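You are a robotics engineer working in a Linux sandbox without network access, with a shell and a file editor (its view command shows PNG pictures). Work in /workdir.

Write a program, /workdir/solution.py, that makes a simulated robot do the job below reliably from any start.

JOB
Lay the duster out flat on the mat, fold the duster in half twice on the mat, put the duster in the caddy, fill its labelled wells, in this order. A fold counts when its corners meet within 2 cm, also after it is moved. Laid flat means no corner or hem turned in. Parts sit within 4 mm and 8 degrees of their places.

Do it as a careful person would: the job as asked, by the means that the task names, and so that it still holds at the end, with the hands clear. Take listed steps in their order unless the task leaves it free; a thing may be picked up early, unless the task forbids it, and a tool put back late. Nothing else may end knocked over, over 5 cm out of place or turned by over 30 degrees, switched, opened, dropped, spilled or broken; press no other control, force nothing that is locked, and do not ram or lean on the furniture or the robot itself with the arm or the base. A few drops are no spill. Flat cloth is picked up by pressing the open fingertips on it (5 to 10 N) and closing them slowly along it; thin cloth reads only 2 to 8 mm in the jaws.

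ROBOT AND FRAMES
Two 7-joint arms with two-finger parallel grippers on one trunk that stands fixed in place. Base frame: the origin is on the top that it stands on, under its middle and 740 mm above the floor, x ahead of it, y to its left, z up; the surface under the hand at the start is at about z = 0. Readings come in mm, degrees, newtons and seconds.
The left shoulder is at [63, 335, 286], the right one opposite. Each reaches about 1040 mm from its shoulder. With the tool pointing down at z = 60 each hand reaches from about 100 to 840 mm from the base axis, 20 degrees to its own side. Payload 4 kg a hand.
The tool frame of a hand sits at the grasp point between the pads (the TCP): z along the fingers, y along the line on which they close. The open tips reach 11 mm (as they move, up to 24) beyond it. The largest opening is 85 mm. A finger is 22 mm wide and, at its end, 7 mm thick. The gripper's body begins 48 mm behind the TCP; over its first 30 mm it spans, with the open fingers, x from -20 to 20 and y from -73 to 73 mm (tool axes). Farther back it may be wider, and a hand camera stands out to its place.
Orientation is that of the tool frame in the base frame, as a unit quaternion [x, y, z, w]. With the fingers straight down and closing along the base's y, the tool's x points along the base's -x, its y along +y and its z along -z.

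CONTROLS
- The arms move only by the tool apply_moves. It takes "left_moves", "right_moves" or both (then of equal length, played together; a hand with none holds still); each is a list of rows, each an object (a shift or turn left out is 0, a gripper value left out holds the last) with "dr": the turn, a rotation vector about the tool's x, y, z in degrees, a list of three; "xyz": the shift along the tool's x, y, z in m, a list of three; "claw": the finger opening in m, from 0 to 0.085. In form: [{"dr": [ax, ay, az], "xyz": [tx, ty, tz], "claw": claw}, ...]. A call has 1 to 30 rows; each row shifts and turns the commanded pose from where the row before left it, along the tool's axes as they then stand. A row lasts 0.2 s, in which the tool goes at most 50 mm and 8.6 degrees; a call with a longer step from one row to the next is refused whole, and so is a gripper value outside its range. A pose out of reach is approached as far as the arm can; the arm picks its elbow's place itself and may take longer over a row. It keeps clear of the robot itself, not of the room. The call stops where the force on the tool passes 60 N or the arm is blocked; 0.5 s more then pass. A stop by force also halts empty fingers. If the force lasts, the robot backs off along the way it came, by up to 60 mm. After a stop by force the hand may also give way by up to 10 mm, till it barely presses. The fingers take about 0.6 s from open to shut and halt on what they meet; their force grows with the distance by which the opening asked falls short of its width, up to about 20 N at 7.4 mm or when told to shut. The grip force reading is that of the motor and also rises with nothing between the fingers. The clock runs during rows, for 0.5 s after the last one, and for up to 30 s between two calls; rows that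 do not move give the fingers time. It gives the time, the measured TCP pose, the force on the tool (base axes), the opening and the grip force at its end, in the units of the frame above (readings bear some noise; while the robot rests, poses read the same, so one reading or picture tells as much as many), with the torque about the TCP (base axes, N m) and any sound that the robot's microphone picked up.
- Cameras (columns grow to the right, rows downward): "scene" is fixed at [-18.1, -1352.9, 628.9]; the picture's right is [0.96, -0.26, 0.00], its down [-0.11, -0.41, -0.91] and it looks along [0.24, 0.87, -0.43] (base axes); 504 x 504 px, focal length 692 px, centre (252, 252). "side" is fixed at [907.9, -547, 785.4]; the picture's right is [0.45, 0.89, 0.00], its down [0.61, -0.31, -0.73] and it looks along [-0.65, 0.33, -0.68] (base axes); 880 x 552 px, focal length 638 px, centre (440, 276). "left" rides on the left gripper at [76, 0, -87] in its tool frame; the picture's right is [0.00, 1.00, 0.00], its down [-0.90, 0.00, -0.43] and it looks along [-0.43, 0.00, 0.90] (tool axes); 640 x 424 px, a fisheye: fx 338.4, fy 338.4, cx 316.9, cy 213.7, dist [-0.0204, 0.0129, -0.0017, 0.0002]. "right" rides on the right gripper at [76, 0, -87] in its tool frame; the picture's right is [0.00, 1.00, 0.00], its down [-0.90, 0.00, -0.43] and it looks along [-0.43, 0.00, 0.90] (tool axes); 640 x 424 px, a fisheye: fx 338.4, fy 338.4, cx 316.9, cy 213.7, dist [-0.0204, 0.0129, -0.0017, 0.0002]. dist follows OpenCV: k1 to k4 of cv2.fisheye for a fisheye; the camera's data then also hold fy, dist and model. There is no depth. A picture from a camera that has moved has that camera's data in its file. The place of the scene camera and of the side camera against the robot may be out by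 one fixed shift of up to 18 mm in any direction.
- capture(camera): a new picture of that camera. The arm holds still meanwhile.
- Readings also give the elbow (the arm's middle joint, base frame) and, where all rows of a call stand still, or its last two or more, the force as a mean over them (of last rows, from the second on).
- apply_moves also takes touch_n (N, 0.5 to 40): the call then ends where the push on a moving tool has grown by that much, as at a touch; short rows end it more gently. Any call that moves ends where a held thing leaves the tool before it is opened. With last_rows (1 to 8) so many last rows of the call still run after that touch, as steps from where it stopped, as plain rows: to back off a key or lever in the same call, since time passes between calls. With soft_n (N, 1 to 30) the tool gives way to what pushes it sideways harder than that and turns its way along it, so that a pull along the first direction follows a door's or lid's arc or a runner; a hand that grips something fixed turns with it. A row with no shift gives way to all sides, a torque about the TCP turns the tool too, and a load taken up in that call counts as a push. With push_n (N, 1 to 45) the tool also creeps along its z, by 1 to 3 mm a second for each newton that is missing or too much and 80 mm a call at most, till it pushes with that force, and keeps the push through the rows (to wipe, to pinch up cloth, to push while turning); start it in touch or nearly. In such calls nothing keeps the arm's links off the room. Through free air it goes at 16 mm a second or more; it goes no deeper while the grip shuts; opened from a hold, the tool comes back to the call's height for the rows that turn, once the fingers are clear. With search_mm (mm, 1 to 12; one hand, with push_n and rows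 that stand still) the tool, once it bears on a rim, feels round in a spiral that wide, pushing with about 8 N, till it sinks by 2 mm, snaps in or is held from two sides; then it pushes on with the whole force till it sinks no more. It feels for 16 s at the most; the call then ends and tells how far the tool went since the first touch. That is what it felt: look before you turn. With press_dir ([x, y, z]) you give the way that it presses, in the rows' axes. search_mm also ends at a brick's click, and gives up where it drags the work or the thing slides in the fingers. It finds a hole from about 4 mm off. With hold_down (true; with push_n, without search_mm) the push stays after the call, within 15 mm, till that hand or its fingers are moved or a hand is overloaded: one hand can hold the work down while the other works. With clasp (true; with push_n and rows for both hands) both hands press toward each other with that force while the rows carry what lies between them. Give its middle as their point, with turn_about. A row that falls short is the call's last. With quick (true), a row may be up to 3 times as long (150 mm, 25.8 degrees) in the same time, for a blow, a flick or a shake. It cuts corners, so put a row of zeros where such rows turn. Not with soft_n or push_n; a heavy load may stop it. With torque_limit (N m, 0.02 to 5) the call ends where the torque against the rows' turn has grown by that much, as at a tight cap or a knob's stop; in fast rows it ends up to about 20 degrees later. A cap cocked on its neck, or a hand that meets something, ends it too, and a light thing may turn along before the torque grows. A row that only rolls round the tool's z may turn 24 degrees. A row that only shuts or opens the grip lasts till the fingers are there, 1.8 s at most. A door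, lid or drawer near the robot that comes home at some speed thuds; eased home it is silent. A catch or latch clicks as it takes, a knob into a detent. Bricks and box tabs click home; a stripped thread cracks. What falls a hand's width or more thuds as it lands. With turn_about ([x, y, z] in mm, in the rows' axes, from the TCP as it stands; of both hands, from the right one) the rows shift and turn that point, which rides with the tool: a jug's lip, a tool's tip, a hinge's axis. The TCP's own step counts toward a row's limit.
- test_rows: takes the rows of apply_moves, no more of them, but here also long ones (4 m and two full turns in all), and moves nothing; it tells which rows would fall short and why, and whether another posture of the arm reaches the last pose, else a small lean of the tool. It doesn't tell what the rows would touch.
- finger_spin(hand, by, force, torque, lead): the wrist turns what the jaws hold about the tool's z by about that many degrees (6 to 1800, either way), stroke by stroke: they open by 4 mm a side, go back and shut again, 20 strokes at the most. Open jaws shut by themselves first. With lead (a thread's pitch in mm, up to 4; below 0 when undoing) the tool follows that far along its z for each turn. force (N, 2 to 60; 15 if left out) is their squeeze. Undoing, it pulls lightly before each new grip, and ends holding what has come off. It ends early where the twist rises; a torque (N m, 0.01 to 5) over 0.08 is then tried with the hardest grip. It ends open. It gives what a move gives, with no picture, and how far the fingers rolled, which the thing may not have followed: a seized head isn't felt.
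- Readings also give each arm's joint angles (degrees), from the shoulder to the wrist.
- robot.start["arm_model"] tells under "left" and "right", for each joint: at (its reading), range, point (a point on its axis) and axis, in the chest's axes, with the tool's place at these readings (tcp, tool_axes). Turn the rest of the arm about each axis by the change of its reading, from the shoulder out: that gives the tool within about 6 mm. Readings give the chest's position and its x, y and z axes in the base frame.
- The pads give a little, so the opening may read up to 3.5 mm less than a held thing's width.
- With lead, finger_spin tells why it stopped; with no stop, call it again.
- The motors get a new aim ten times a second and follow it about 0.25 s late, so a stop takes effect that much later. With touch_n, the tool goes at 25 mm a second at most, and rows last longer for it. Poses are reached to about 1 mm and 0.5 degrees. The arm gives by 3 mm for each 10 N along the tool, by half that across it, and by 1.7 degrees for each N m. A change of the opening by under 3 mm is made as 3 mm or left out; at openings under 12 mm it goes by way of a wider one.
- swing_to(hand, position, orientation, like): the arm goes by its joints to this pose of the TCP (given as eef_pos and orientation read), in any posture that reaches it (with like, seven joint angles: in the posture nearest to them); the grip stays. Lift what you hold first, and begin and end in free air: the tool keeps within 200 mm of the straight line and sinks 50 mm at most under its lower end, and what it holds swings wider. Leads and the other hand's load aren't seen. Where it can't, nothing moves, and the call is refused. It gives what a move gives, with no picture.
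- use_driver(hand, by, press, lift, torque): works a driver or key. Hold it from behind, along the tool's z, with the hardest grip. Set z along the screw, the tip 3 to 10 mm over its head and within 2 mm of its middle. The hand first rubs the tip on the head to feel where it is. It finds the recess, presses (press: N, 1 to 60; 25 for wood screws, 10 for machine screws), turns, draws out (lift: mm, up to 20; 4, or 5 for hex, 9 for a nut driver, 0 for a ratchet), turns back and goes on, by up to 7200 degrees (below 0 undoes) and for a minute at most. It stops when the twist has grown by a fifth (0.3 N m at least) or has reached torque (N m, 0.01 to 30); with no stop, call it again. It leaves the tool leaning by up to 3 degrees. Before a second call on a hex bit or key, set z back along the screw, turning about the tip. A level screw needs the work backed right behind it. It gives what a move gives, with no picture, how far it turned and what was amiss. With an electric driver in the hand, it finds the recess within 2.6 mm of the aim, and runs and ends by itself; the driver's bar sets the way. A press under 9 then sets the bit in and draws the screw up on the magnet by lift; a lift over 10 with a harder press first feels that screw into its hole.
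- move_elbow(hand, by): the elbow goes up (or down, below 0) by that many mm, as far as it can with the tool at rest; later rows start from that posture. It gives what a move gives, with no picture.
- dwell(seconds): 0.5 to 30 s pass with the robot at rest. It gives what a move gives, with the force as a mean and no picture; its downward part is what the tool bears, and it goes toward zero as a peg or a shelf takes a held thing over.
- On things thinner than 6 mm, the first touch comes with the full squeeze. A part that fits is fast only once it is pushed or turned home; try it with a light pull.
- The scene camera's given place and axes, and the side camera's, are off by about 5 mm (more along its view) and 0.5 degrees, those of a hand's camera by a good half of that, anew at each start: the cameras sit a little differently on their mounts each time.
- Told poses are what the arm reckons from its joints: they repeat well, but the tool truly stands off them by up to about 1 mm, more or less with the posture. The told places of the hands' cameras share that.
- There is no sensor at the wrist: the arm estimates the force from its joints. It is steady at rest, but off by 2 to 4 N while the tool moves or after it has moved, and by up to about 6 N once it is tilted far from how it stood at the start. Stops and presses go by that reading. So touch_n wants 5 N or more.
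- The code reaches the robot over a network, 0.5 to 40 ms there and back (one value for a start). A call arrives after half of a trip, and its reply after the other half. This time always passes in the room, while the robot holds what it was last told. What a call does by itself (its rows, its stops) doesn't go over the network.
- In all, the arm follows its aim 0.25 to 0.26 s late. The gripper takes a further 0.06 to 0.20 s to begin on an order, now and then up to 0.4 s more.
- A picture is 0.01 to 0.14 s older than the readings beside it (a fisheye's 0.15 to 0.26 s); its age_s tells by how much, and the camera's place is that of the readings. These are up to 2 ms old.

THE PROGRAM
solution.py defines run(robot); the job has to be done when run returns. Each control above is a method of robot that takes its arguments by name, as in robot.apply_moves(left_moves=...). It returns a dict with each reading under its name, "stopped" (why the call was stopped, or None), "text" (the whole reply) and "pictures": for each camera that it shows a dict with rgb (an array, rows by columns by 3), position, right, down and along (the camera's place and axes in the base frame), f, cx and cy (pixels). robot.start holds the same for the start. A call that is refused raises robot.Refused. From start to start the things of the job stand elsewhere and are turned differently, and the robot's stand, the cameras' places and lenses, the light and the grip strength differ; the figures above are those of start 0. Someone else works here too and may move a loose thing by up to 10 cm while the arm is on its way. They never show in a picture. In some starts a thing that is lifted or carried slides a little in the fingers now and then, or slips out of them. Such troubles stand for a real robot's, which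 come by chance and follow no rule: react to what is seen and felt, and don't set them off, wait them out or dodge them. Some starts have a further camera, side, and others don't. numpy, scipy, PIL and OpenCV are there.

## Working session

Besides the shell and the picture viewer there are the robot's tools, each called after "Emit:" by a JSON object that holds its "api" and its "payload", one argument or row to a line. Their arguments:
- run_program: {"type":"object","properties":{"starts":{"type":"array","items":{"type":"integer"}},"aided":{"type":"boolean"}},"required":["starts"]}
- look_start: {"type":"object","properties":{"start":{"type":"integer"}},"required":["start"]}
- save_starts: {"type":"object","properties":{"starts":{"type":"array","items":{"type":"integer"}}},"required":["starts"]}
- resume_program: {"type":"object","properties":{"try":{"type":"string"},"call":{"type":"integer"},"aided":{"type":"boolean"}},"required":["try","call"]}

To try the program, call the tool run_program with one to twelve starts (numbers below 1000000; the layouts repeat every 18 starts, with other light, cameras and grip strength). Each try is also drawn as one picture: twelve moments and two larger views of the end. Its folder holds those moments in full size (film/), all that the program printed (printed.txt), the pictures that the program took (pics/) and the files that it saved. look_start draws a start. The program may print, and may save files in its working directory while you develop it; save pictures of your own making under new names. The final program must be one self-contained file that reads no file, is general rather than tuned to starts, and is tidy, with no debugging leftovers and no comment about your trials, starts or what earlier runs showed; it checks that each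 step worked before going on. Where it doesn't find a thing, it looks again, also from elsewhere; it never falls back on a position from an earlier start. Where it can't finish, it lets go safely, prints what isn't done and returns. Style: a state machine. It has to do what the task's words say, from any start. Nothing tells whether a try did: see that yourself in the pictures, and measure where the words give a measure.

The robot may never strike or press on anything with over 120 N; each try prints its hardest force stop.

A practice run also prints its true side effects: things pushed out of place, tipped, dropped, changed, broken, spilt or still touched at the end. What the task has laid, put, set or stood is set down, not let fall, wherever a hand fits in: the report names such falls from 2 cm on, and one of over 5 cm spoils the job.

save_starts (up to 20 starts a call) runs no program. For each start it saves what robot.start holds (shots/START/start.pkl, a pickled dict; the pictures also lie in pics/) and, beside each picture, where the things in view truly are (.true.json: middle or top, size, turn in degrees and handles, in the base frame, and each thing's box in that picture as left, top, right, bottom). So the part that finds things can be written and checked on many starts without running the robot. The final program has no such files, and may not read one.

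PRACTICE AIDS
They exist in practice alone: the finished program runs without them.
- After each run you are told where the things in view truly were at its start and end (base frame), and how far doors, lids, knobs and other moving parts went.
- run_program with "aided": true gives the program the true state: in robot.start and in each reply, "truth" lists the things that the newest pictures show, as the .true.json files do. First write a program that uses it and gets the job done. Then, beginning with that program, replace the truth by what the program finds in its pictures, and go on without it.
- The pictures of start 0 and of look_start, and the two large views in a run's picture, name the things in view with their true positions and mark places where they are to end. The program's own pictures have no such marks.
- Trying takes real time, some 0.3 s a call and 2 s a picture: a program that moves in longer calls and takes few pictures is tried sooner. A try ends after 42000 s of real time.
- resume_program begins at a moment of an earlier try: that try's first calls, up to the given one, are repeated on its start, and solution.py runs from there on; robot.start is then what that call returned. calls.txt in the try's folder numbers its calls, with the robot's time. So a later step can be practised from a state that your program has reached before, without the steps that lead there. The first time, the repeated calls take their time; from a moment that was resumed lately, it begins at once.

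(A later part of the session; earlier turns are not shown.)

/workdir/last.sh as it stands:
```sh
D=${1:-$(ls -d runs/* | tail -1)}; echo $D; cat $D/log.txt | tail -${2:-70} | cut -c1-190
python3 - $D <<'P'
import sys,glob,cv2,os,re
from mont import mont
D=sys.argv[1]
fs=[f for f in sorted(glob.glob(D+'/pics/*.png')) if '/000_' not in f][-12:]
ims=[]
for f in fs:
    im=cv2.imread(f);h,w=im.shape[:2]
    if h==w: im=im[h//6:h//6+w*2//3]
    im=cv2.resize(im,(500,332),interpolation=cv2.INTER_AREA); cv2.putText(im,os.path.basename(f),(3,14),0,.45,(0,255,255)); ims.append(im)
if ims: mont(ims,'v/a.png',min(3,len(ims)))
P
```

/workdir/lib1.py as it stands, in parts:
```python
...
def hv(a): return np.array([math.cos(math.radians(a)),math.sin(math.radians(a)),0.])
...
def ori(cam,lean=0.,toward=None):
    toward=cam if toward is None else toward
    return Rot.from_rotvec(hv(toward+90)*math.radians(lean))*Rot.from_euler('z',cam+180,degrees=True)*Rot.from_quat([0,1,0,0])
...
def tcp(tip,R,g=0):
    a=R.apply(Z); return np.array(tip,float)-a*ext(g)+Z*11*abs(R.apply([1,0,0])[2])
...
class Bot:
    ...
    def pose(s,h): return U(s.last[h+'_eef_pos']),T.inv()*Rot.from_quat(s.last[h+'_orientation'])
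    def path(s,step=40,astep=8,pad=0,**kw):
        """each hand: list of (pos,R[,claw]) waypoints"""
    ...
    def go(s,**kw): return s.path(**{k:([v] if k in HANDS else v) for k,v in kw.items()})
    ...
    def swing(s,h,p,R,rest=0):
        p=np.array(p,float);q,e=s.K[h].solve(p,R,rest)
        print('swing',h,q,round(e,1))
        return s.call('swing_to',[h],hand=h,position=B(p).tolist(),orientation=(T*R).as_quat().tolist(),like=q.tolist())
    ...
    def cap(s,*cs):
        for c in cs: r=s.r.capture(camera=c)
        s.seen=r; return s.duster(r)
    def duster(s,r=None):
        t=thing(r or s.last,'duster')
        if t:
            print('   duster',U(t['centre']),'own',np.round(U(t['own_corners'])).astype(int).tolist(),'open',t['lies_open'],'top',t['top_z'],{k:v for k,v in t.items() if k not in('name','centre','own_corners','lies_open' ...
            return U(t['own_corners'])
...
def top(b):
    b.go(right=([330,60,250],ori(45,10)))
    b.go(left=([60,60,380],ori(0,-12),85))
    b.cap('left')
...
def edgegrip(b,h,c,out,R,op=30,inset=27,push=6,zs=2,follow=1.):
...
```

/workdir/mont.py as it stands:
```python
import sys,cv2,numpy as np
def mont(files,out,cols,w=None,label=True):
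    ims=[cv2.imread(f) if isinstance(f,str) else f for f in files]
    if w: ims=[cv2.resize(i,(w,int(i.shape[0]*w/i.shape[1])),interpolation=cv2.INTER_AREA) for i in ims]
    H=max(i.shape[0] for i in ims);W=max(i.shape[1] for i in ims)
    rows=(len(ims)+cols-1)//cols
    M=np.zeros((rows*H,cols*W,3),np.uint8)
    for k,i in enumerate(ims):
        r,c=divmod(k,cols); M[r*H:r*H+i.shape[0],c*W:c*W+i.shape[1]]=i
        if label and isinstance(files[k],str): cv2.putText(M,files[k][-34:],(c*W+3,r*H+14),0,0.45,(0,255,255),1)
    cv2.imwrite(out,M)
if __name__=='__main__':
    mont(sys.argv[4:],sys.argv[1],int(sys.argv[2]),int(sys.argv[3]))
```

```bash
cd /workdir && sh last.sh | cut -c1-150
```

```text
runs/032_start4
   duster [ 88.4 136.5   5. ] own [[274, 217, 1], [264, 226, 11], [-84, 221, 4], [-84, 214, 3]] open 0.51 top 20.0 {}
t=158.1 rt=1 r [329.5 -60.  300.8] F=[0.7, -0.2, 0.6] gap=60.5 g=0.1 J=[-36   1 -27 108   2  81   9] elb=[ 129 -201  707] 
t=160.4 rt=1 l [271.5 223.4 149.9] F=[0.6, 0.5, -0.6] gap=40.0 g=0.0 J=[47 53  0 52 -6 80 44] elb=[ -5 267 538] 
TRIAL left [271. 222.   0.] 40 33
t=161.7 rt=1 l [264.1 214.2  31.1] F=[0.0, 1.2, -1.2] gap=40.0 g=0.0 J=[48 59  0 62 -5 64 44] elb=[ 20 261 500] 
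t=164.4 rt=10 l [252.8 201.5  26.3] F=[2.4, 0.4, 6.7] gap=2.8 g=10.7 J=[49 58 -1 66 -5 60 43] elb=[ 15 254 509] 
   duster [ 91.2 136.5   5. ] own [[252, 199, 1], [247, 206, 14], [-83, 223, 4], [-83, 216, 3]] open 0.51 top 19.0 {}
   duster [ 91.2 136.5   5. ] own [[252, 199, 1], [247, 206, 14], [-83, 223, 4], [-83, 216, 3]] open 0.51 top 19.0 {}
t=165.7 rt=6 l [235.9 186.   71.5] F=[0.2, 0.9, 0.2] gap=2.8 g=10.7 J=[50 53 -1 68 -5 63 41] elb=[ -7 247 540] 
   duster [ 89.8 135.1   8. ] own [[235, 184, 47], [230, 190, 60], [-83, 223, 4], [-83, 216, 3]] open 0.49 top 64.0 {}
t=167.1 rt=5 l [252.6 201.9  31.9] F=[0.0, 0.6, -0.4] gap=2.8 g=10.8 J=[48 58 -1 65 -4 62 43] elb=[ 14 256 509] 
t=168.6 rt=5 l [252.6 201.9  31.7] F=[0.2, 0.4, -0.7] gap=29.7 g=0.0 J=[48 58 -1 65 -4 62 43] elb=[ 14 256 509] 
t=169.7 rt=2 l [253.3 201.  145.9] F=[1.1, 1.0, -2.1] gap=49.6 g=0.1 J=[48 50 -2 59 -4 75 41] elb=[-19 259 555] 
   duster [ 91.2 136.5   5. ] own [[272, 218, 3], [264, 222, 11], [-81, 223, 4], [-82, 216, 3]] open 0.52 top 19.0 {}
t=171.4 rt=1 l [ 92.3 227.1 151.2] F=[-0.2, -1.4, 0.6] gap=41.7 g=0.1 J=[ 51  27   8 103 -14  51  10] elb=[-150  256  660] 
TRIAL left [ 92. 226.   0.] 42 36
t=172.9 rt=1 l [ 91.9 214.3  29.7] F=[0.1, 1.1, -0.1] gap=41.7 g=0.1 J=[ 50  40   3 109 -17  32  13] elb=[-69 254 606] 
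t=175.6 rt=8 l [ 92.5 193.5  27.8] F=[1.2, 2.1, 7.9] gap=2.5 g=25.2 J=[ 52  41   3 108 -18  32  10] elb=[-68 242 604] 
   duster [ 91.9 130.1   5. ] own [[267, 218, 3], [258, 220, 11], [-74, 221, 5], [-75, 214, 4]] open 0.49 top 19.0 {}
   duster [ 91.9 130.1   5. ] own [[267, 218, 3], [258, 220, 11], [-74, 221, 5], [-75, 214, 4]] open 0.49 top 19.0 {}
t=176.9 rt=5 l [ 91.4 172.6  74.8] F=[1.1, 0.2, 0.2] gap=2.5 g=24.6 J=[ 56  35   5 107 -16  38   6] elb=[-102  229  629] 
   duster [ 91.9 128.7   9. ] own [[267, 217, 5], [245, 221, 10], [-62, 220, 7], [-74, 214, 9]] open 0.48 top 63.0 {}
t=178.2 rt=5 l [ 92.6 193.4  32.2] F=[0.5, 0.9, 0.9] gap=2.5 g=25.0 J=[ 52  40   3 108 -17  32  10] elb=[-71 243 607] 
t=179.5 rt=4 l [ 92.4 193.4  32.2] F=[0.5, 0.7, 0.9] gap=30.5 g=0.0 J=[ 52  40   3 108 -17  32  10] elb=[-71 243 607] 
t=180.8 rt=2 l [ 92.8 193.9 148.2] F=[0.1, 0.8, -0.5] gap=50.4 g=0.0 J=[ 54  28   6 102 -13  50   4] elb=[-147  246  658] 
   duster [ 91.9 130.1   6. ] own [[269, 216, 5], [248, 221, 9], [-65, 221, 5], [-76, 213, 8]] open 0.49 top 28.0 {}
t=183.3 rt=1 l [-99.6 149.4 420.2] F=[0.1, 0.0, 0.9] gap=50.4 g=0.0 J=[ 69 -13  -3  98   1  86  -7] elb=[-426  314  696] 
t=186.5 rt=2 r [101.8 150.5 200.2] F=[-0.8, -0.1, 0.2] gap=60.8 g=0.1 J=[ 12  19 -47 112  17  56 -67] elb=[204 -91 686] 
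t=187.8 rt=1 r [ -5.7 188.7 170.5] F=[0.9, -0.7, 0.2] gap=36.7 g=0.1 J=[ 37  31 -41 101  24  61 -88] elb=[160  13 649] 
TRIAL right [-84. 218.   0.] 36 30
t=191.3 rt=2 r [-17.7 192.7 154.3] F=[0.0, -1.1, 1.0] gap=36.7 g=0.0 J=[  27   78 -108  100   72  108 -132] elb=[267 190 377] 
t=193.8 rt=2 r [ -4.6 180.1 145.3] F=[-0.7, -0.4, 0.8] gap=0.0 g=18.9 J=[  25   81 -110  104   72  110 -134] elb=[279 189 360] 
   duster [ 91.9 130.1   6. ] own [[269, 216, 5], [248, 221, 9], [-65, 221, 5], [-76, 213, 8]] open 0.49 top 28.0 {}
   duster [ 91.9 130.1   6. ] own [[269, 216, 5], [248, 221, 9], [-65, 221, 5], [-76, 213, 8]] open 0.49 top 28.0 {}
t=195.9 rt=1 r [  5.3 168.4 185.5] F=[-0.5, -0.6, 0.1] gap=0.0 g=19.2 J=[  21   69 -104  103   63  102 -129] elb=[297 154 443] 
   duster [ 91.9 130.1   6. ] own [[269, 216, 5], [248, 221, 9], [-65, 221, 5], [-76, 213, 8]] open 0.49 top 28.0 {}
t=197.0 rt=1 r [ -4.9 180.8 149.9] F=[0.4, -0.7, 0.2] gap=0.0 g=18.9 J=[  22   69  -98  103   65   96 -127] elb=[289 159 441] 
t=198.3 rt=1 r [ -4.8 180.7 149.9] F=[0.5, -0.6, 0.3] gap=30.0 g=0.1 J=[  22   69  -98  103   65   96 -127] elb=[289 159 441] 
t=199.4 rt=1 r [ -4.5 179.7 225.3] F=[-1.2, -0.9, -0.6] gap=50.1 g=0.1 J=[  21   60 -100   97   57   99 -122] elb=[283 131 498] 
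   duster [ 91.9 130.1   6. ] own [[269, 216, 5], [248, 221, 9], [-65, 221, 5], [-76, 213, 8]] open 0.49 top 28.0 {}
```

View /workdir/v/a.png

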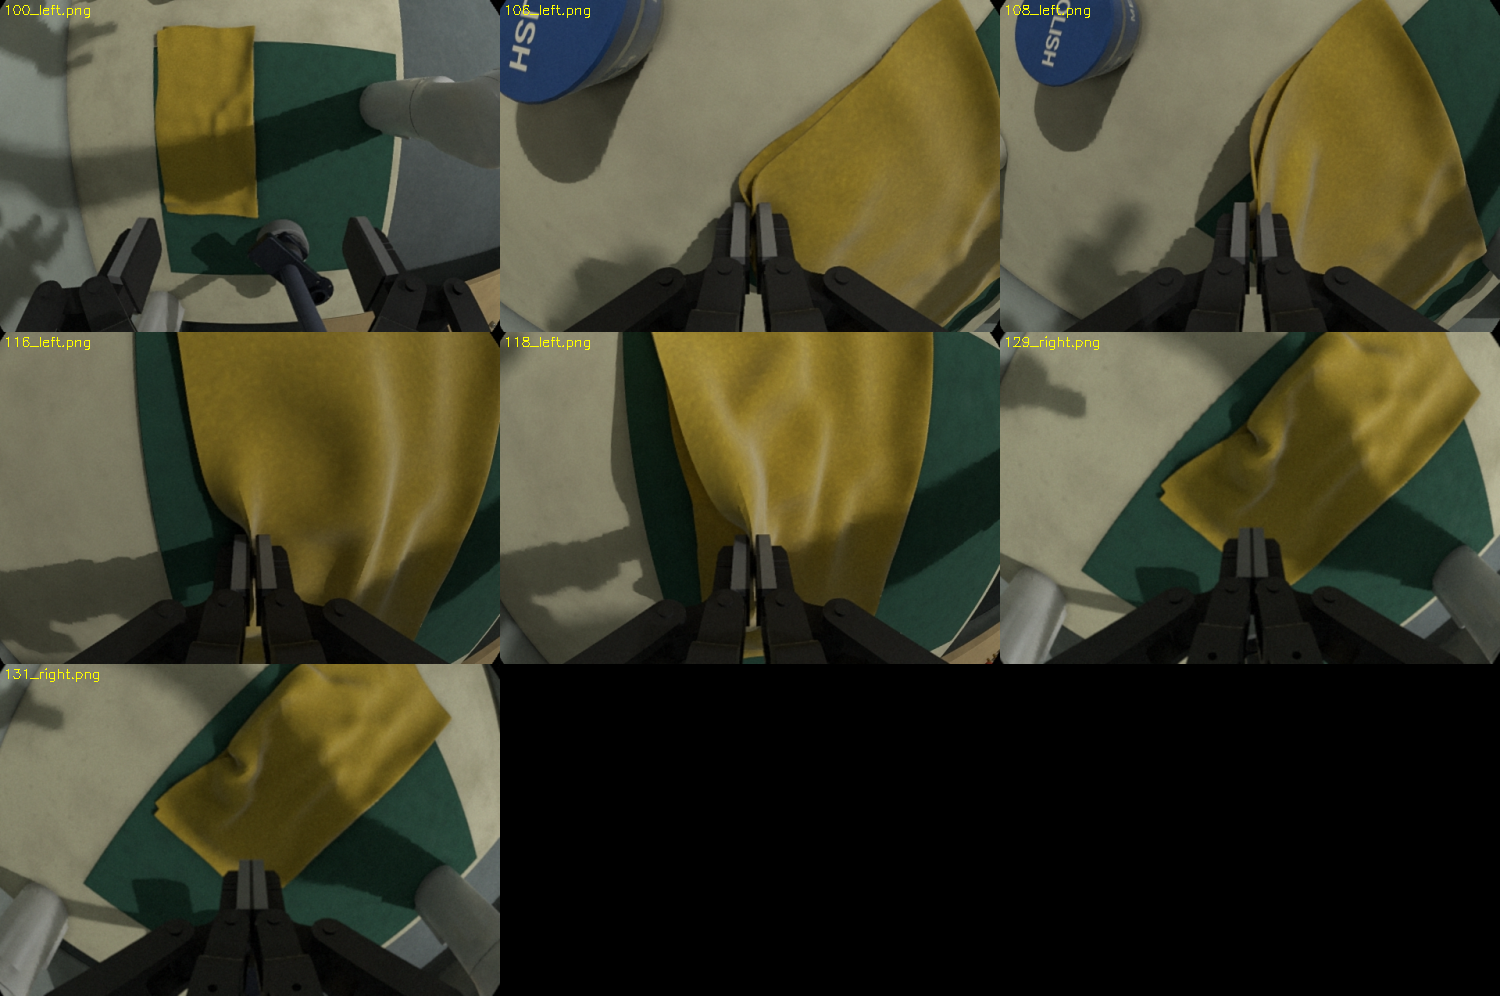

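```bash
cd /workdir && cat > e26.py <<'E'
def run(robot):
    b=Bot(robot)
    c=b.duster(robot.start)
    P0=np.array([271,222,0.]);P1=np.array([-84,218,0.]);M0=np.array([270,46,0.]);M1=np.array([-86,46,0.])
    RL=ori(135,8,45);RR=ori(45,5,-45)
    b.go(right=([260,50,150],RR,36))
    b.swing('left',[255,215,150],RL)
    edgegrip(b,'left',P0,45,RL,40,33,zs=4)
    edgegrip(b,'right',M0,-45,RR,36,29,zs=4)
    b.cap('left','right')
    l0=P0-hv(45)*33;l1=P1-hv(135)*33;r0=M0-hv(-45)*29;r1=M1-hv(-135)*29
    L=[];Rr=[]
    for s,z,ll,lr in[(.08,40,8,4),(.3,105,8,0),(.5,130,10,0),(.72,105,15,4),(.92,45,22,9),(1,12,25,12)]:
        RL=ori(135-90*s,ll,45+55*min(1,2*s));RR=ori(45+90*s,lr,-45 if s<.5 else 0)
        L.append((tcp(l0+(l1-l0)*s+Z*z,RL),RL));Rr.append((tcp(r0+(r1-r0)*s+Z*z,RR),RR))
    b.path(left=L[:3],right=Rr[:3],step=20)
    b.cap('side')
    b.path(left=L[3:],right=Rr[3:],step=20)
    b.cap('side','left')
    b.go(left=(None,None,30),right=(None,None,24),pad=1);b.duster()
    pl=b.pose('left')[0];pr=b.pose('right')[0]
    b.path(left=[(pl+hv(135)*15+Z*10,None),(pl+hv(120)*20+Z*80,None)],right=[(pr+Z*10,None),(pr+[15,0,80],None)])
    b.cap('left','right')
    b.go(right=([330,60,250],ori(45,10)),left=([0,200,250],ori(0)))
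    top(b)
E
cat lib1.py e26.py > solution.py
```

```text
(no output)
```

Emit:
{"api": "resume_program", "payload": {
  "try": "031_start4",
  "call": 73,
  "aided": true
}}

```text
start 4: the program ran to its end; ended at 186 s after 21 calls; force stops 0; side effects: none; picture: runs/033_start4/film.png
truly, at the start (base frame, mm): duster middle [393.0, -526.0, 17.0], its own corners [[247.0, -512.0, 12.0], [364.0, -676.0, 5.0], [498.0, -587.0, 5.0], [402.0, -381.0, 5.0]], 34% lying open; mat top [110.0, -103.0, 2.0], turned 45.0 degrees; caddy top [391.0, -525.0, 4.0], turned 34.0 degrees; caddy middle [423.0, -503.0, 13.0], turned -56.0 degrees; tool oil dropper middle [174.0, -436.0, 54.0], turned -32.0 degrees; polish tin middle [396.0, -254.0, 23.0], turned 71.0 degrees; grease stick middle [266.0, -404.0, 40.0], turned 110.0 degrees; round brush middle [287.0, -322.0, 53.0], turned -50.0 degrees; deep twenty-four socket middle [585.0, -682.0, 33.0], turned -57.0 degrees; spark plug socket middle [641.0, -623.0, 32.0], turned -66.0 degrees; short thirty-two socket middle [524.0, -744.0, 19.0], turned 151.0 degrees; tall socket extension middle [639.0, -740.0, 63.0], turned -75.0 degrees; deep eighteen socket middle [576.0, -797.0, 33.0], turned 165.0 degrees; drive adaptor middle [705.0, -565.0, 20.0], turned -58.0 degrees; deep twenty-seven socket middle [699.0, -679.0, 33.0], turned -60.0 degrees; short twenty-four socket middle [756.0, -619.0, 19.0], turned 175.0 degrees
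truly, at the end (base frame, mm): duster middle [208.0, -22.0, 9.0], its own corners [[258.0, -111.0, 5.0], [253.0, 50.0, 12.0], [208.0, 107.0, 4.0], [203.0, 102.0, 3.0]], 26% lying open; mat top [110.0, -103.0, 2.0], turned 45.0 degrees; caddy top [391.0, -525.0, 4.0], turned 34.0 degrees; caddy middle [423.0, -503.0, 13.0], turned -56.0 degrees; tool oil dropper middle [601.0, -171.0, 54.0], turned 146.0 degrees; polish tin middle [488.0, -234.0, 23.0], turned 67.0 degrees; grease stick middle [652.0, -227.0, 40.0], turned -96.0 degrees; round brush middle [708.0, -276.0, 53.0], turned 85.0 degrees
```

```bash
cd /workdir && sh last.sh | cut -c1-150
```

```text
runs/033_start4
   duster [ 88.4 136.5   5. ] own [[274, 217, 1], [264, 226, 11], [-84, 221, 4], [-84, 214, 3]] open 0.51 top 20.0 {}
t=158.1 rt=1 r [260.3  49.6 149.4] F=[1.0, -0.4, 0.9] gap=36.4 g=0.0 J=[-18  13 -34 129   5  39 -19] elb=[ 209 -161  697] 
swing left [  47.1   51.1   -0.2   56.2   -5.9   78.2 -135.7] 0.0
t=164.0 rt=4 l [255.3 215.5 150. ] F=[0.1, 1.2, 0.0] gap=85.1 g=0.1 J=[  48   51    2   56   -7   79 -135] elb=[-13 260 549] 
t=165.3 rt=2 l [264.4 214.   31. ] F=[0.0, 1.4, -0.9] gap=40.9 g=0.0 J=[  48   60    2   60   -9   65 -133] elb=[ 23 256 497] 
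t=168.0 rt=14 l [252.3 199.8  26.4] F=[0.9, 1.5, 6.0] gap=2.0 g=25.4 J=[  49   59    2   64   -9   62 -134] elb=[ 18 248 504] 
   duster [ 88.4 135.1   5. ] own [[252, 197, 1], [244, 207, 16], [-83, 223, 4], [-83, 215, 3]] open 0.5 top 19.0 {}
t=169.3 rt=8 r [263.1  52.7  30.8] F=[2.0, -0.8, 0.1] gap=36.4 g=0.0 J=[ -2  32 -17 137  20  12 -31] elb=[293 -49 642] 
t=171.8 rt=18 r [253.   66.2  26.2] F=[4.3, -5.2, 5.0] gap=2.5 g=24.8 J=[  2  33 -15 137  19  10 -33] elb=[285 -32 639] 
   duster [ 93.3 131.5   5. ] own [[252, 197, 1], [244, 207, 16], [-77, 218, 4], [-78, 211, 3]] open 0.49 top 18.0 {}
   duster [ 93.3 131.5   5. ] own [[252, 197, 1], [244, 207, 16], [-77, 218, 4], [-78, 211, 3]] open 0.49 top 18.0 {}
t=174.8 rt=22 l [ 90.  198.8 151.3] F=[-3.0, -1.9, -0.7] gap=2.0 g=24.7 J=[ 37  27 -14 104  -5  47 -91] elb=[-152  302  660] 
t=174.8 rt=22 r [ 89.3  67.2 153.2] F=[2.8, 1.9, -0.7] gap=2.5 g=24.4 J=[ 16  12 -41 130  12  41 -21] elb=[ 172 -125  698] 
   duster [ 47.4 128.   35. ] own [[163, 80, 3], [91, 209, 139], [-78, 218, 4], [-79, 211, 3]] open 0.33 top 141.0 {}
t=177.1 rt=18 l [-18.6 203.7  88.9] F=[1.3, -0.3, -1.4] gap=1.7 g=24.8 J=[ 14  29 -32 130 -10  22 -46] elb=[-171  379  655] stopped in row 9 (left han
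t=177.1 rt=18 r [-18.6  65.7  86.7] F=[-0.1, -0.9, 0.4] gap=2.5 g=25.1 J=[ 34  27 -41 133  26  24 -18] elb=[167 -11 662] stopped in row 9 (left hand):
   duster [ 14.1 125.9  14. ] own [[111, 98, 5], [-11, 212, 76], [-78, 218, 4], [-79, 211, 3]] open 0.26 top 76.0 {}
t=178.9 rt=9 l [-19.  205.7  88.1] F=[-0.3, -0.6, -1.1] gap=29.7 g=0.1 J=[ 15  29 -32 130 -10  22 -46] elb=[-172  378  656] 
t=178.9 rt=9 r [-18.7  65.9  86.6] F=[-0.1, -0.8, 0.4] gap=24.4 g=0.1 J=[ 35  27 -41 133  26  24 -18] elb=[166 -11 662] 
   duster [ 12.  126.6   9. ] own [[110, 99, 5], [-7, 209, 12], [-79, 218, 4], [-79, 211, 3]] open 0.26 top 50.0 {}
t=180.0 rt=1 l [-29.8 221.  169. ] F=[0.3, 0.6, -0.9] gap=29.7 g=0.0 J=[  4  16 -37 125 -14  41 -42] elb=[-260  349  691] 
t=180.0 rt=1 r [ -4.4  65.6 167.2] F=[0.0, -0.7, -0.5] gap=24.4 g=0.0 J=[ 14  16 -58 127  11  41  -2] elb=[ 190 -103  691] 
   duster [ 12.  126.6   9. ] own [[110, 99, 5], [-7, 209, 12], [-79, 218, 4], [-79, 211, 3]] open 0.26 top 50.0 {}
t=183.3 rt=2 l [  1.5 200.3 249.8] F=[-0.8, 1.7, 1.4] gap=29.7 g=0.1 J=[ 20  14 -45 106  11  65 -24] elb=[-255  320  695] 
t=183.3 rt=2 r [329.5  61.  250.6] F=[-0.1, -0.1, 0.4] gap=24.4 g=0.1 J=[-20  17 -33 102   8  74 -16] elb=[ 236 -151  689] 
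t=184.8 rt=1 r [330.4  60.6 250.6] F=[-0.2, -0.5, 0.6] gap=24.4 g=0.2 J=[-21  17 -33 102   7  74 -15] elb=[ 235 -153  690] 
t=186.5 rt=1 l [ 58.5  59.8 380.2] F=[-0.1, 0.9, 2.3] gap=84.8 g=0.2 J=[ 42  17 -49  80  21  80 -45] elb=[-226  285  690] 
   duster [ 12.  126.6   9. ] own [[110, 99, 5], [-7, 209, 12], [-79, 218, 4], [-79, 211, 3]] open 0.26 top 50.0 {}
```

View /workdir/v/a.png

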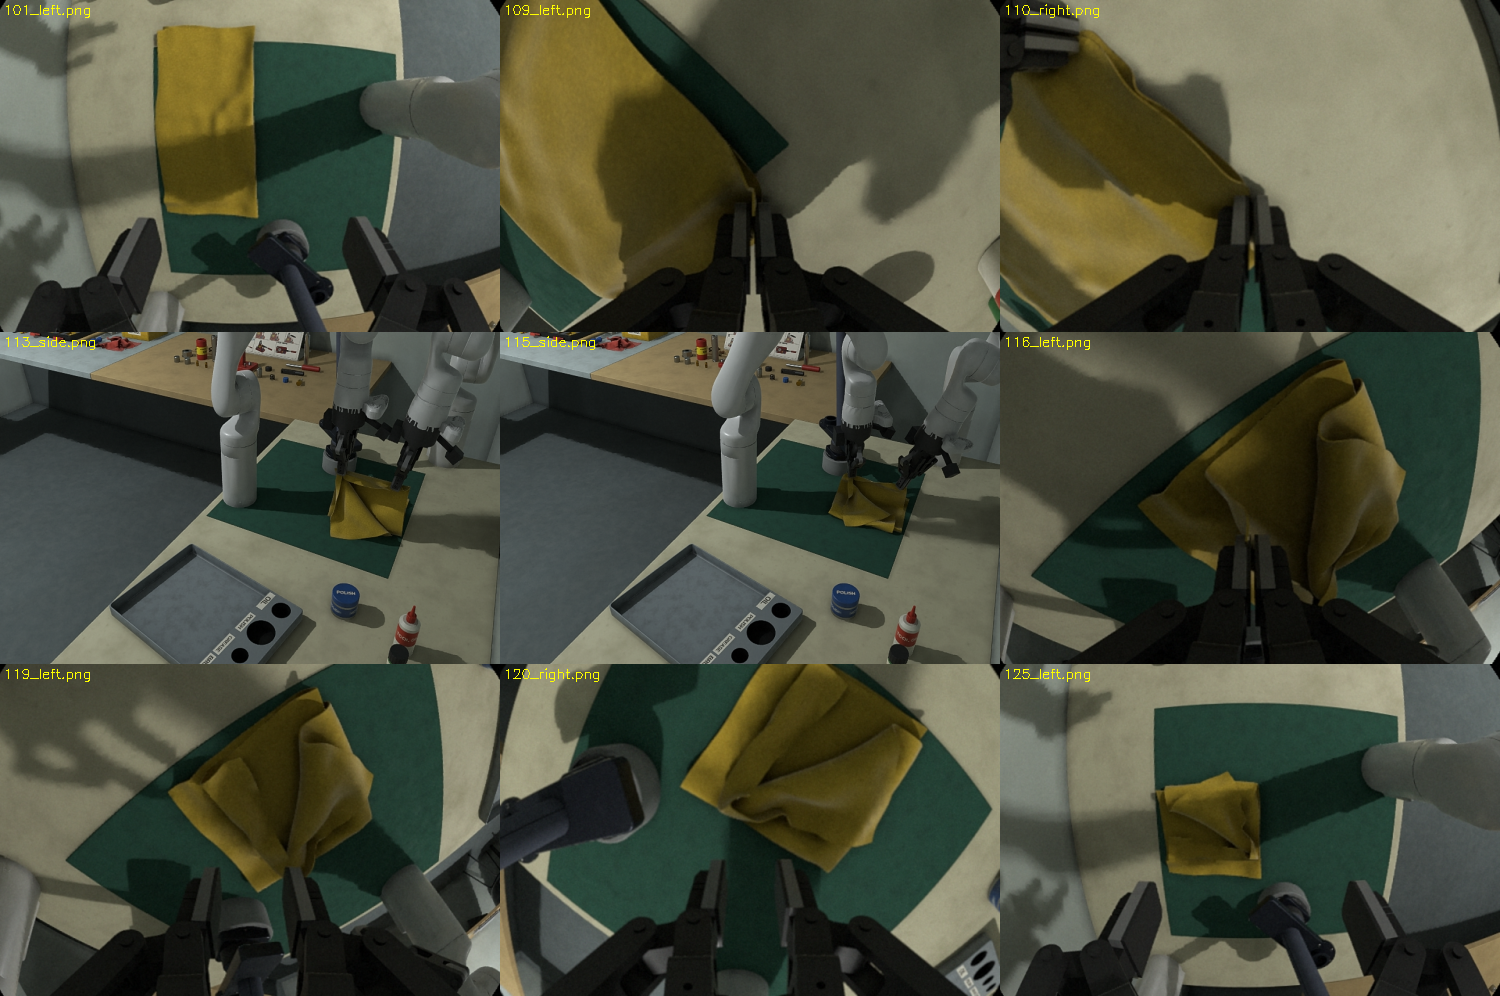

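```bash
cd /workdir && ls && cut -c1-220 lib1.py
```

```text
crop.py
e1.py
e10.py
e11.py
e12.py
e13.py
e14.py
e15.py
e16.py
e17.py
e18.py
e19.py
e2.py
e20.py
e21.py
e22.py
e23.py
e24.py
e25.py
e26.py
e3.py
e4.py
e5.py
e6.py
e7.py
e8.py
e9.py
k1.py
k2.py
kin.py
last.sh
lib0.py
lib1.py
mont.py
orth.py
pics
runs
shots
solution.py
start0
summ.py
v
vis.py
import math, time, pickle
import numpy as np, cv2
from scipy.spatial.transform import Rotation as Rot
_log=open('log.txt','w')
_print=print
def print(*a): _print(*a,file=_log,flush=True)
np.set_printoptions(precision=1,suppress=True,linewidth=200)
T=Rot.from_euler('z',-45,degrees=True); O=np.array([110.,-103,0])
def B(p): return O+T.apply(np.array(p,float))
def U(p): return T.inv().apply(np.array(p,float)-O)
def hv(a): return np.array([math.cos(math.radians(a)),math.sin(math.radians(a)),0.])
def hd(d): return math.degrees(math.atan2(d[1],d[0]))
Z=np.array([0,0,1.])
def ori(cam,lean=0.,toward=None):
    toward=cam if toward is None else toward
    return Rot.from_rotvec(hv(toward+90)*math.radians(lean))*Rot.from_euler('z',cam+180,degrees=True)*Rot.from_quat([0,1,0,0])
def ext(g): return 11+math.sqrt(57.5**2-(g/2-5.5)**2)-44
def tcp(tip,R,g=0):
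    a=R.apply(Z); return np.array(tip,float)-a*ext(g)+Z*11*abs(R.apply([1,0,0])[2])
class Kin:
    def __init__(s,m,chest):
        s.at=np.array(m['at']);s.rng=np.array(m['range']);s.pt=U(np.array(m['point'])+chest)
        s.ax=T.inv().apply(np.array(m['axis']));s.ax/=np.linalg.norm(s.ax,axis=1)[:,None]
        s.tcp=U(np.array(m['tcp'])+chest); s.R=(T.inv()*Rot.from_matrix(np.array(m['tool_axes']).T)).as_matrix()
        s.sg=np.sign(s.ax[0][2])
    def fk(s,q):
        R=np.eye(3);t=np.zeros(3);P=[];A=[]
        for i in range(7):
            p=R@s.pt[i]+t;a=R@s.ax[i];P.append(p);A.append(a)
            Ri=cv2.Rodrigues(a*math.radians(q[i]-s.at[i]))[0]
            R=Ri@R;t=Ri@(t-p)+p
        return R@s.tcp+t,R@s.R,np.array(P),np.array(A)
    def ik(s,p,R,q0,rest=0):
        q=np.array(q0,float);R=R.as_matrix()
        for it in range(60):
            t,Rt,P,A=s.fk(q)
            e=np.r_[p-t,300*cv2.Rodrigues(R@Rt.T)[0].ravel()]
            J=np.vstack([np.cross(A,t-P).T,300*A.T])
            Ji=J.T@np.linalg.inv(J@J.T+100*np.eye(6))
            d=Ji@e
            z=np.zeros(7); z[2]=-math.radians(q[2]-rest)*.5
            d+=z-Ji@(J@z)
            d*=min(1,.4/np.abs(d).max())
            q=np.clip(q+np.degrees(d),s.rng[:,0],s.rng[:,1])
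            if np.abs(d).max()<1e-3:break
        return q,np.linalg.norm(e)
    def solve(s,p,R,rest=0):
        h=hd(p-R.apply([0,0,310])-s.pt[0]); j7=(h-hd(R.apply([1,0,0]))+180)%360-180
        return s.ik(p,R,[s.sg*(h-45),20,0,100,0,60,-s.sg*j7],rest)
HANDS=('left','right')
class Bot:
    def __init__(s,robot):
        s.r=robot; s.last=robot.start
        m=robot.start.get('arm_model') or pickle.loads(MODEL)
        s.K={h:Kin(m[h],np.array(robot.start['chest position'])) for h in HANDS}
    def pose(s,h): return U(s.last[h+'_eef_pos']),T.inv()*Rot.from_quat(s.last[h+'_orientation'])
    def path(s,step=40,astep=8,pad=0,**kw):
        """each hand: list of (pos,R[,claw]) waypoints"""
        W={h:kw.pop(h) for h in HANDS if h in kw}
        cur={h:s.pose(h) for h in W}; rows={h:[] for h in W}
        for k in range(len(next(iter(W.values())))):
            n=1;tg={}
            for h in W:
                w=W[h][k];p0,R0=cur[h]
                p=p0 if w[0] is None else np.array(w[0],float);R=R0 if w[1] is None else w[1]
                tg[h]=p,R,(w[2] if len(w)>2 else None)
                n=max(n,math.ceil(np.linalg.norm(p-p0)/step),math.ceil(np.degrees((R0.inv()*R).magnitude())/astep))
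            for h,(p,R,c) in tg.items():
                p0,R0=cur[h];rv=(R0.inv()*R).as_rotvec()
                for i in range(n):
                    r={'xyz':((R0*Rot.from_rotvec(rv*i/n)).inv().apply((p-p0)/n)/1000).tolist(),'dr':np.degrees(rv/n).tolist()}
                    if c is not None:r['claw']=c/1000
                    rows[h].append(r)
                cur[h]=p,R
        for h in W: rows[h]+=[{}]*pad
        for i in range(0,len(rows[h]),30):
            s.call('apply_moves',W,**{h+'_moves':v[i:i+30] for h,v in rows.items()},**kw)
            if s.last['stopped']: break
        return s.last
    def go(s,**kw): return s.path(**{k:([v] if k in HANDS else v) for k,v in kw.items()})
    def call(s,name,hs,**kw):
        t=time.time(); s.last=getattr(s.r,name)(**kw); s.show(hs,time.time()-t); return s.last
    def swing(s,h,p,R,rest=0):
        p=np.array(p,float);q,e=s.K[h].solve(p,R,rest)
        print('swing',h,q,round(e,1))
        return s.call('swing_to',[h],hand=h,position=B(p).tolist(),orientation=(T*R).as_quat().tolist(),like=q.tolist())
    def show(s,hs,dt=0):
        L=s.last
        for h in hs:
            print(f"t={L['clock']:.1f} rt={dt:.0f} {h[0]} {U(L[h+'_eef_pos'])} F={L[h+'_wrist_force']} gap={L[h+'_finger_gap']} g={L[h+'_grip_force']} J={np.round(L[h+'_joint angles']).astype(int)} elb={np.round(U(L[h+'_
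    def cap(s,*cs):
        for c in cs: r=s.r.capture(camera=c)
        s.seen=r; return s.duster(r)
    def duster(s,r=None):
        t=thing(r or s.last,'duster')
        if t:
            print('   duster',U(t['centre']),'own',np.round(U(t['own_corners'])).astype(int).tolist(),'open',t['lies_open'],'top',t['top_z'],{k:v for k,v in t.items() if k not in('name','centre','own_corners','lies_open'
            return U(t['own_corners'])
    def pinch(s,h,p,R,op=30,zs=4,push=7,steps=6,hover=45):
        s.go(**{h:(tcp(np.r_[p[:2],zs+hover],R,op),R,op)})
        s.go(**{h:(tcp(np.r_[p[:2],zs+4],R,op),R,op)})
        s.call('apply_moves',[h],**{h+'_moves':[{}]*3+[{'claw':op*(1-(i+1)/steps)/1000} for i in range(steps)]+[{}]*2},push_n=push,press_dir=R.inv().apply(-Z).tolist())
        s.duster()
def thing(r,name):
    for t in r.get('truth') or []:
        if name in t['name'] and 'centre' in t: return t
MODEL=b'\x80\x04\x95\xad\x06\x00\x00\x00\x00\x00\x00}\x94(\x8c\x04left\x94}\x94(\x8c\x02at\x94]\x94(G@G\xe7\xae\x14z\xe1HG@CC\xd7\n=p\xa4G@\x02Q\xeb\x85\x1e\xb8RG@N\xc0\x00\x00\x00\x00\x00G\xbf\xf6\xe1G\xae\x14z\xe1G@T\x
def pair(m,a,S): return np.array(m,float)-hv(a)*S/2,np.array(m,float)+hv(a)*S/2
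def slide(b,push,n,**hs):
    rows={}
    for h,d in hs.items():
        R=b.pose(h)[1]; rows[h+'_moves']=[{}]*3+[{'xyz':(R.inv().apply(np.array(d,float))/n/1000).tolist()}]*n
    kw={}
    if len(hs)==1: kw['press_dir']=R.inv().apply(-Z).tolist()
    b.call('apply_moves',list(hs),push_n=push,**rows,**kw); b.duster()
def top(b):
    b.go(right=([330,60,250],ori(45,10)))
    b.go(left=([60,60,380],ori(0,-12),85))
    b.cap('left')
def loc(b,h,d): return (b.pose(h)[1].inv().apply(np.array(d,float))/1000).tolist()
def tipgrip(b,h,c,out,R,op=30,inset=27,push=6,zs=2,steps=5,follow=1.):
    """corner c, outward heading; the inner finger stays put"""
    p=np.r_[c[:2],0]-hv(out)*(inset-op/2)
    b.path(**{h:[(tcp(p+Z*(zs+45),R,op),R,op),(tcp(p+Z*(zs+4),R,op),R,op)]})
    d=loc(b,h,-hv(out)*op/2/steps*follow)
    b.call('apply_moves',[h],**{h+'_moves':[{}]*3+[{'claw':op*(1-(i+1)/steps)/1000,'xyz':d} for i in range(steps)]+[{}]*2},push_n=push,press_dir=R.inv().apply(-Z).tolist())
    b.duster()
def laydown(b,A,S,mid,fin):
    pass
def edgegrip(b,h,c,out,R,op=30,inset=27,push=6,zs=2,follow=1.):
    p=np.r_[c[:2],0]-hv(out)*(inset-op/2)
    b.path(**{h:[(tcp(p+Z*(zs+45),R,op),R,op),(tcp(p+Z*(zs+4),R,op),R,op)]})
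    gs=list(np.arange(op-6,12.5,-6));rows=[{}]*3;g0=op
    for g in gs+[0]:
        if g==0: rows+=[{'claw':0.,'xyz':loc(b,h,-hv(out)*g0/2*follow)}]
        else: rows+=[{'claw':g/1000,'xyz':loc(b,h,-hv(out)*(g0-g)/2*follow)}]
        g0=g
    b.call('apply_moves',[h],**{h+'_moves':rows+[{}]*3},push_n=push,press_dir=R.inv().apply(-Z).tolist())
    b.duster()
def pinch2(b,h,p,R,op=30,push=7,zs=4,d=None,st=5):
    p=np.r_[p[:2],0]
    b.path(**{h:[(tcp(p+Z*(zs+45),R,op),R,op),(tcp(p+Z*(zs+4),R,op),R,op)]})
    rows=[{}]*3;g0=op
    for g in list(np.arange(op-st,11.9,-st))+[0]:
        rows+=[{'claw':g/1000}]
        if d is not None: rows[-1]['xyz']=loc(b,h,d*(g0-g)/2)
        g0=g
    b.call('apply_moves',[h],**{h+'_moves':rows+[{}]*4},push_n=push,press_dir=R.inv().apply(-Z).tolist())
    b.duster()
```

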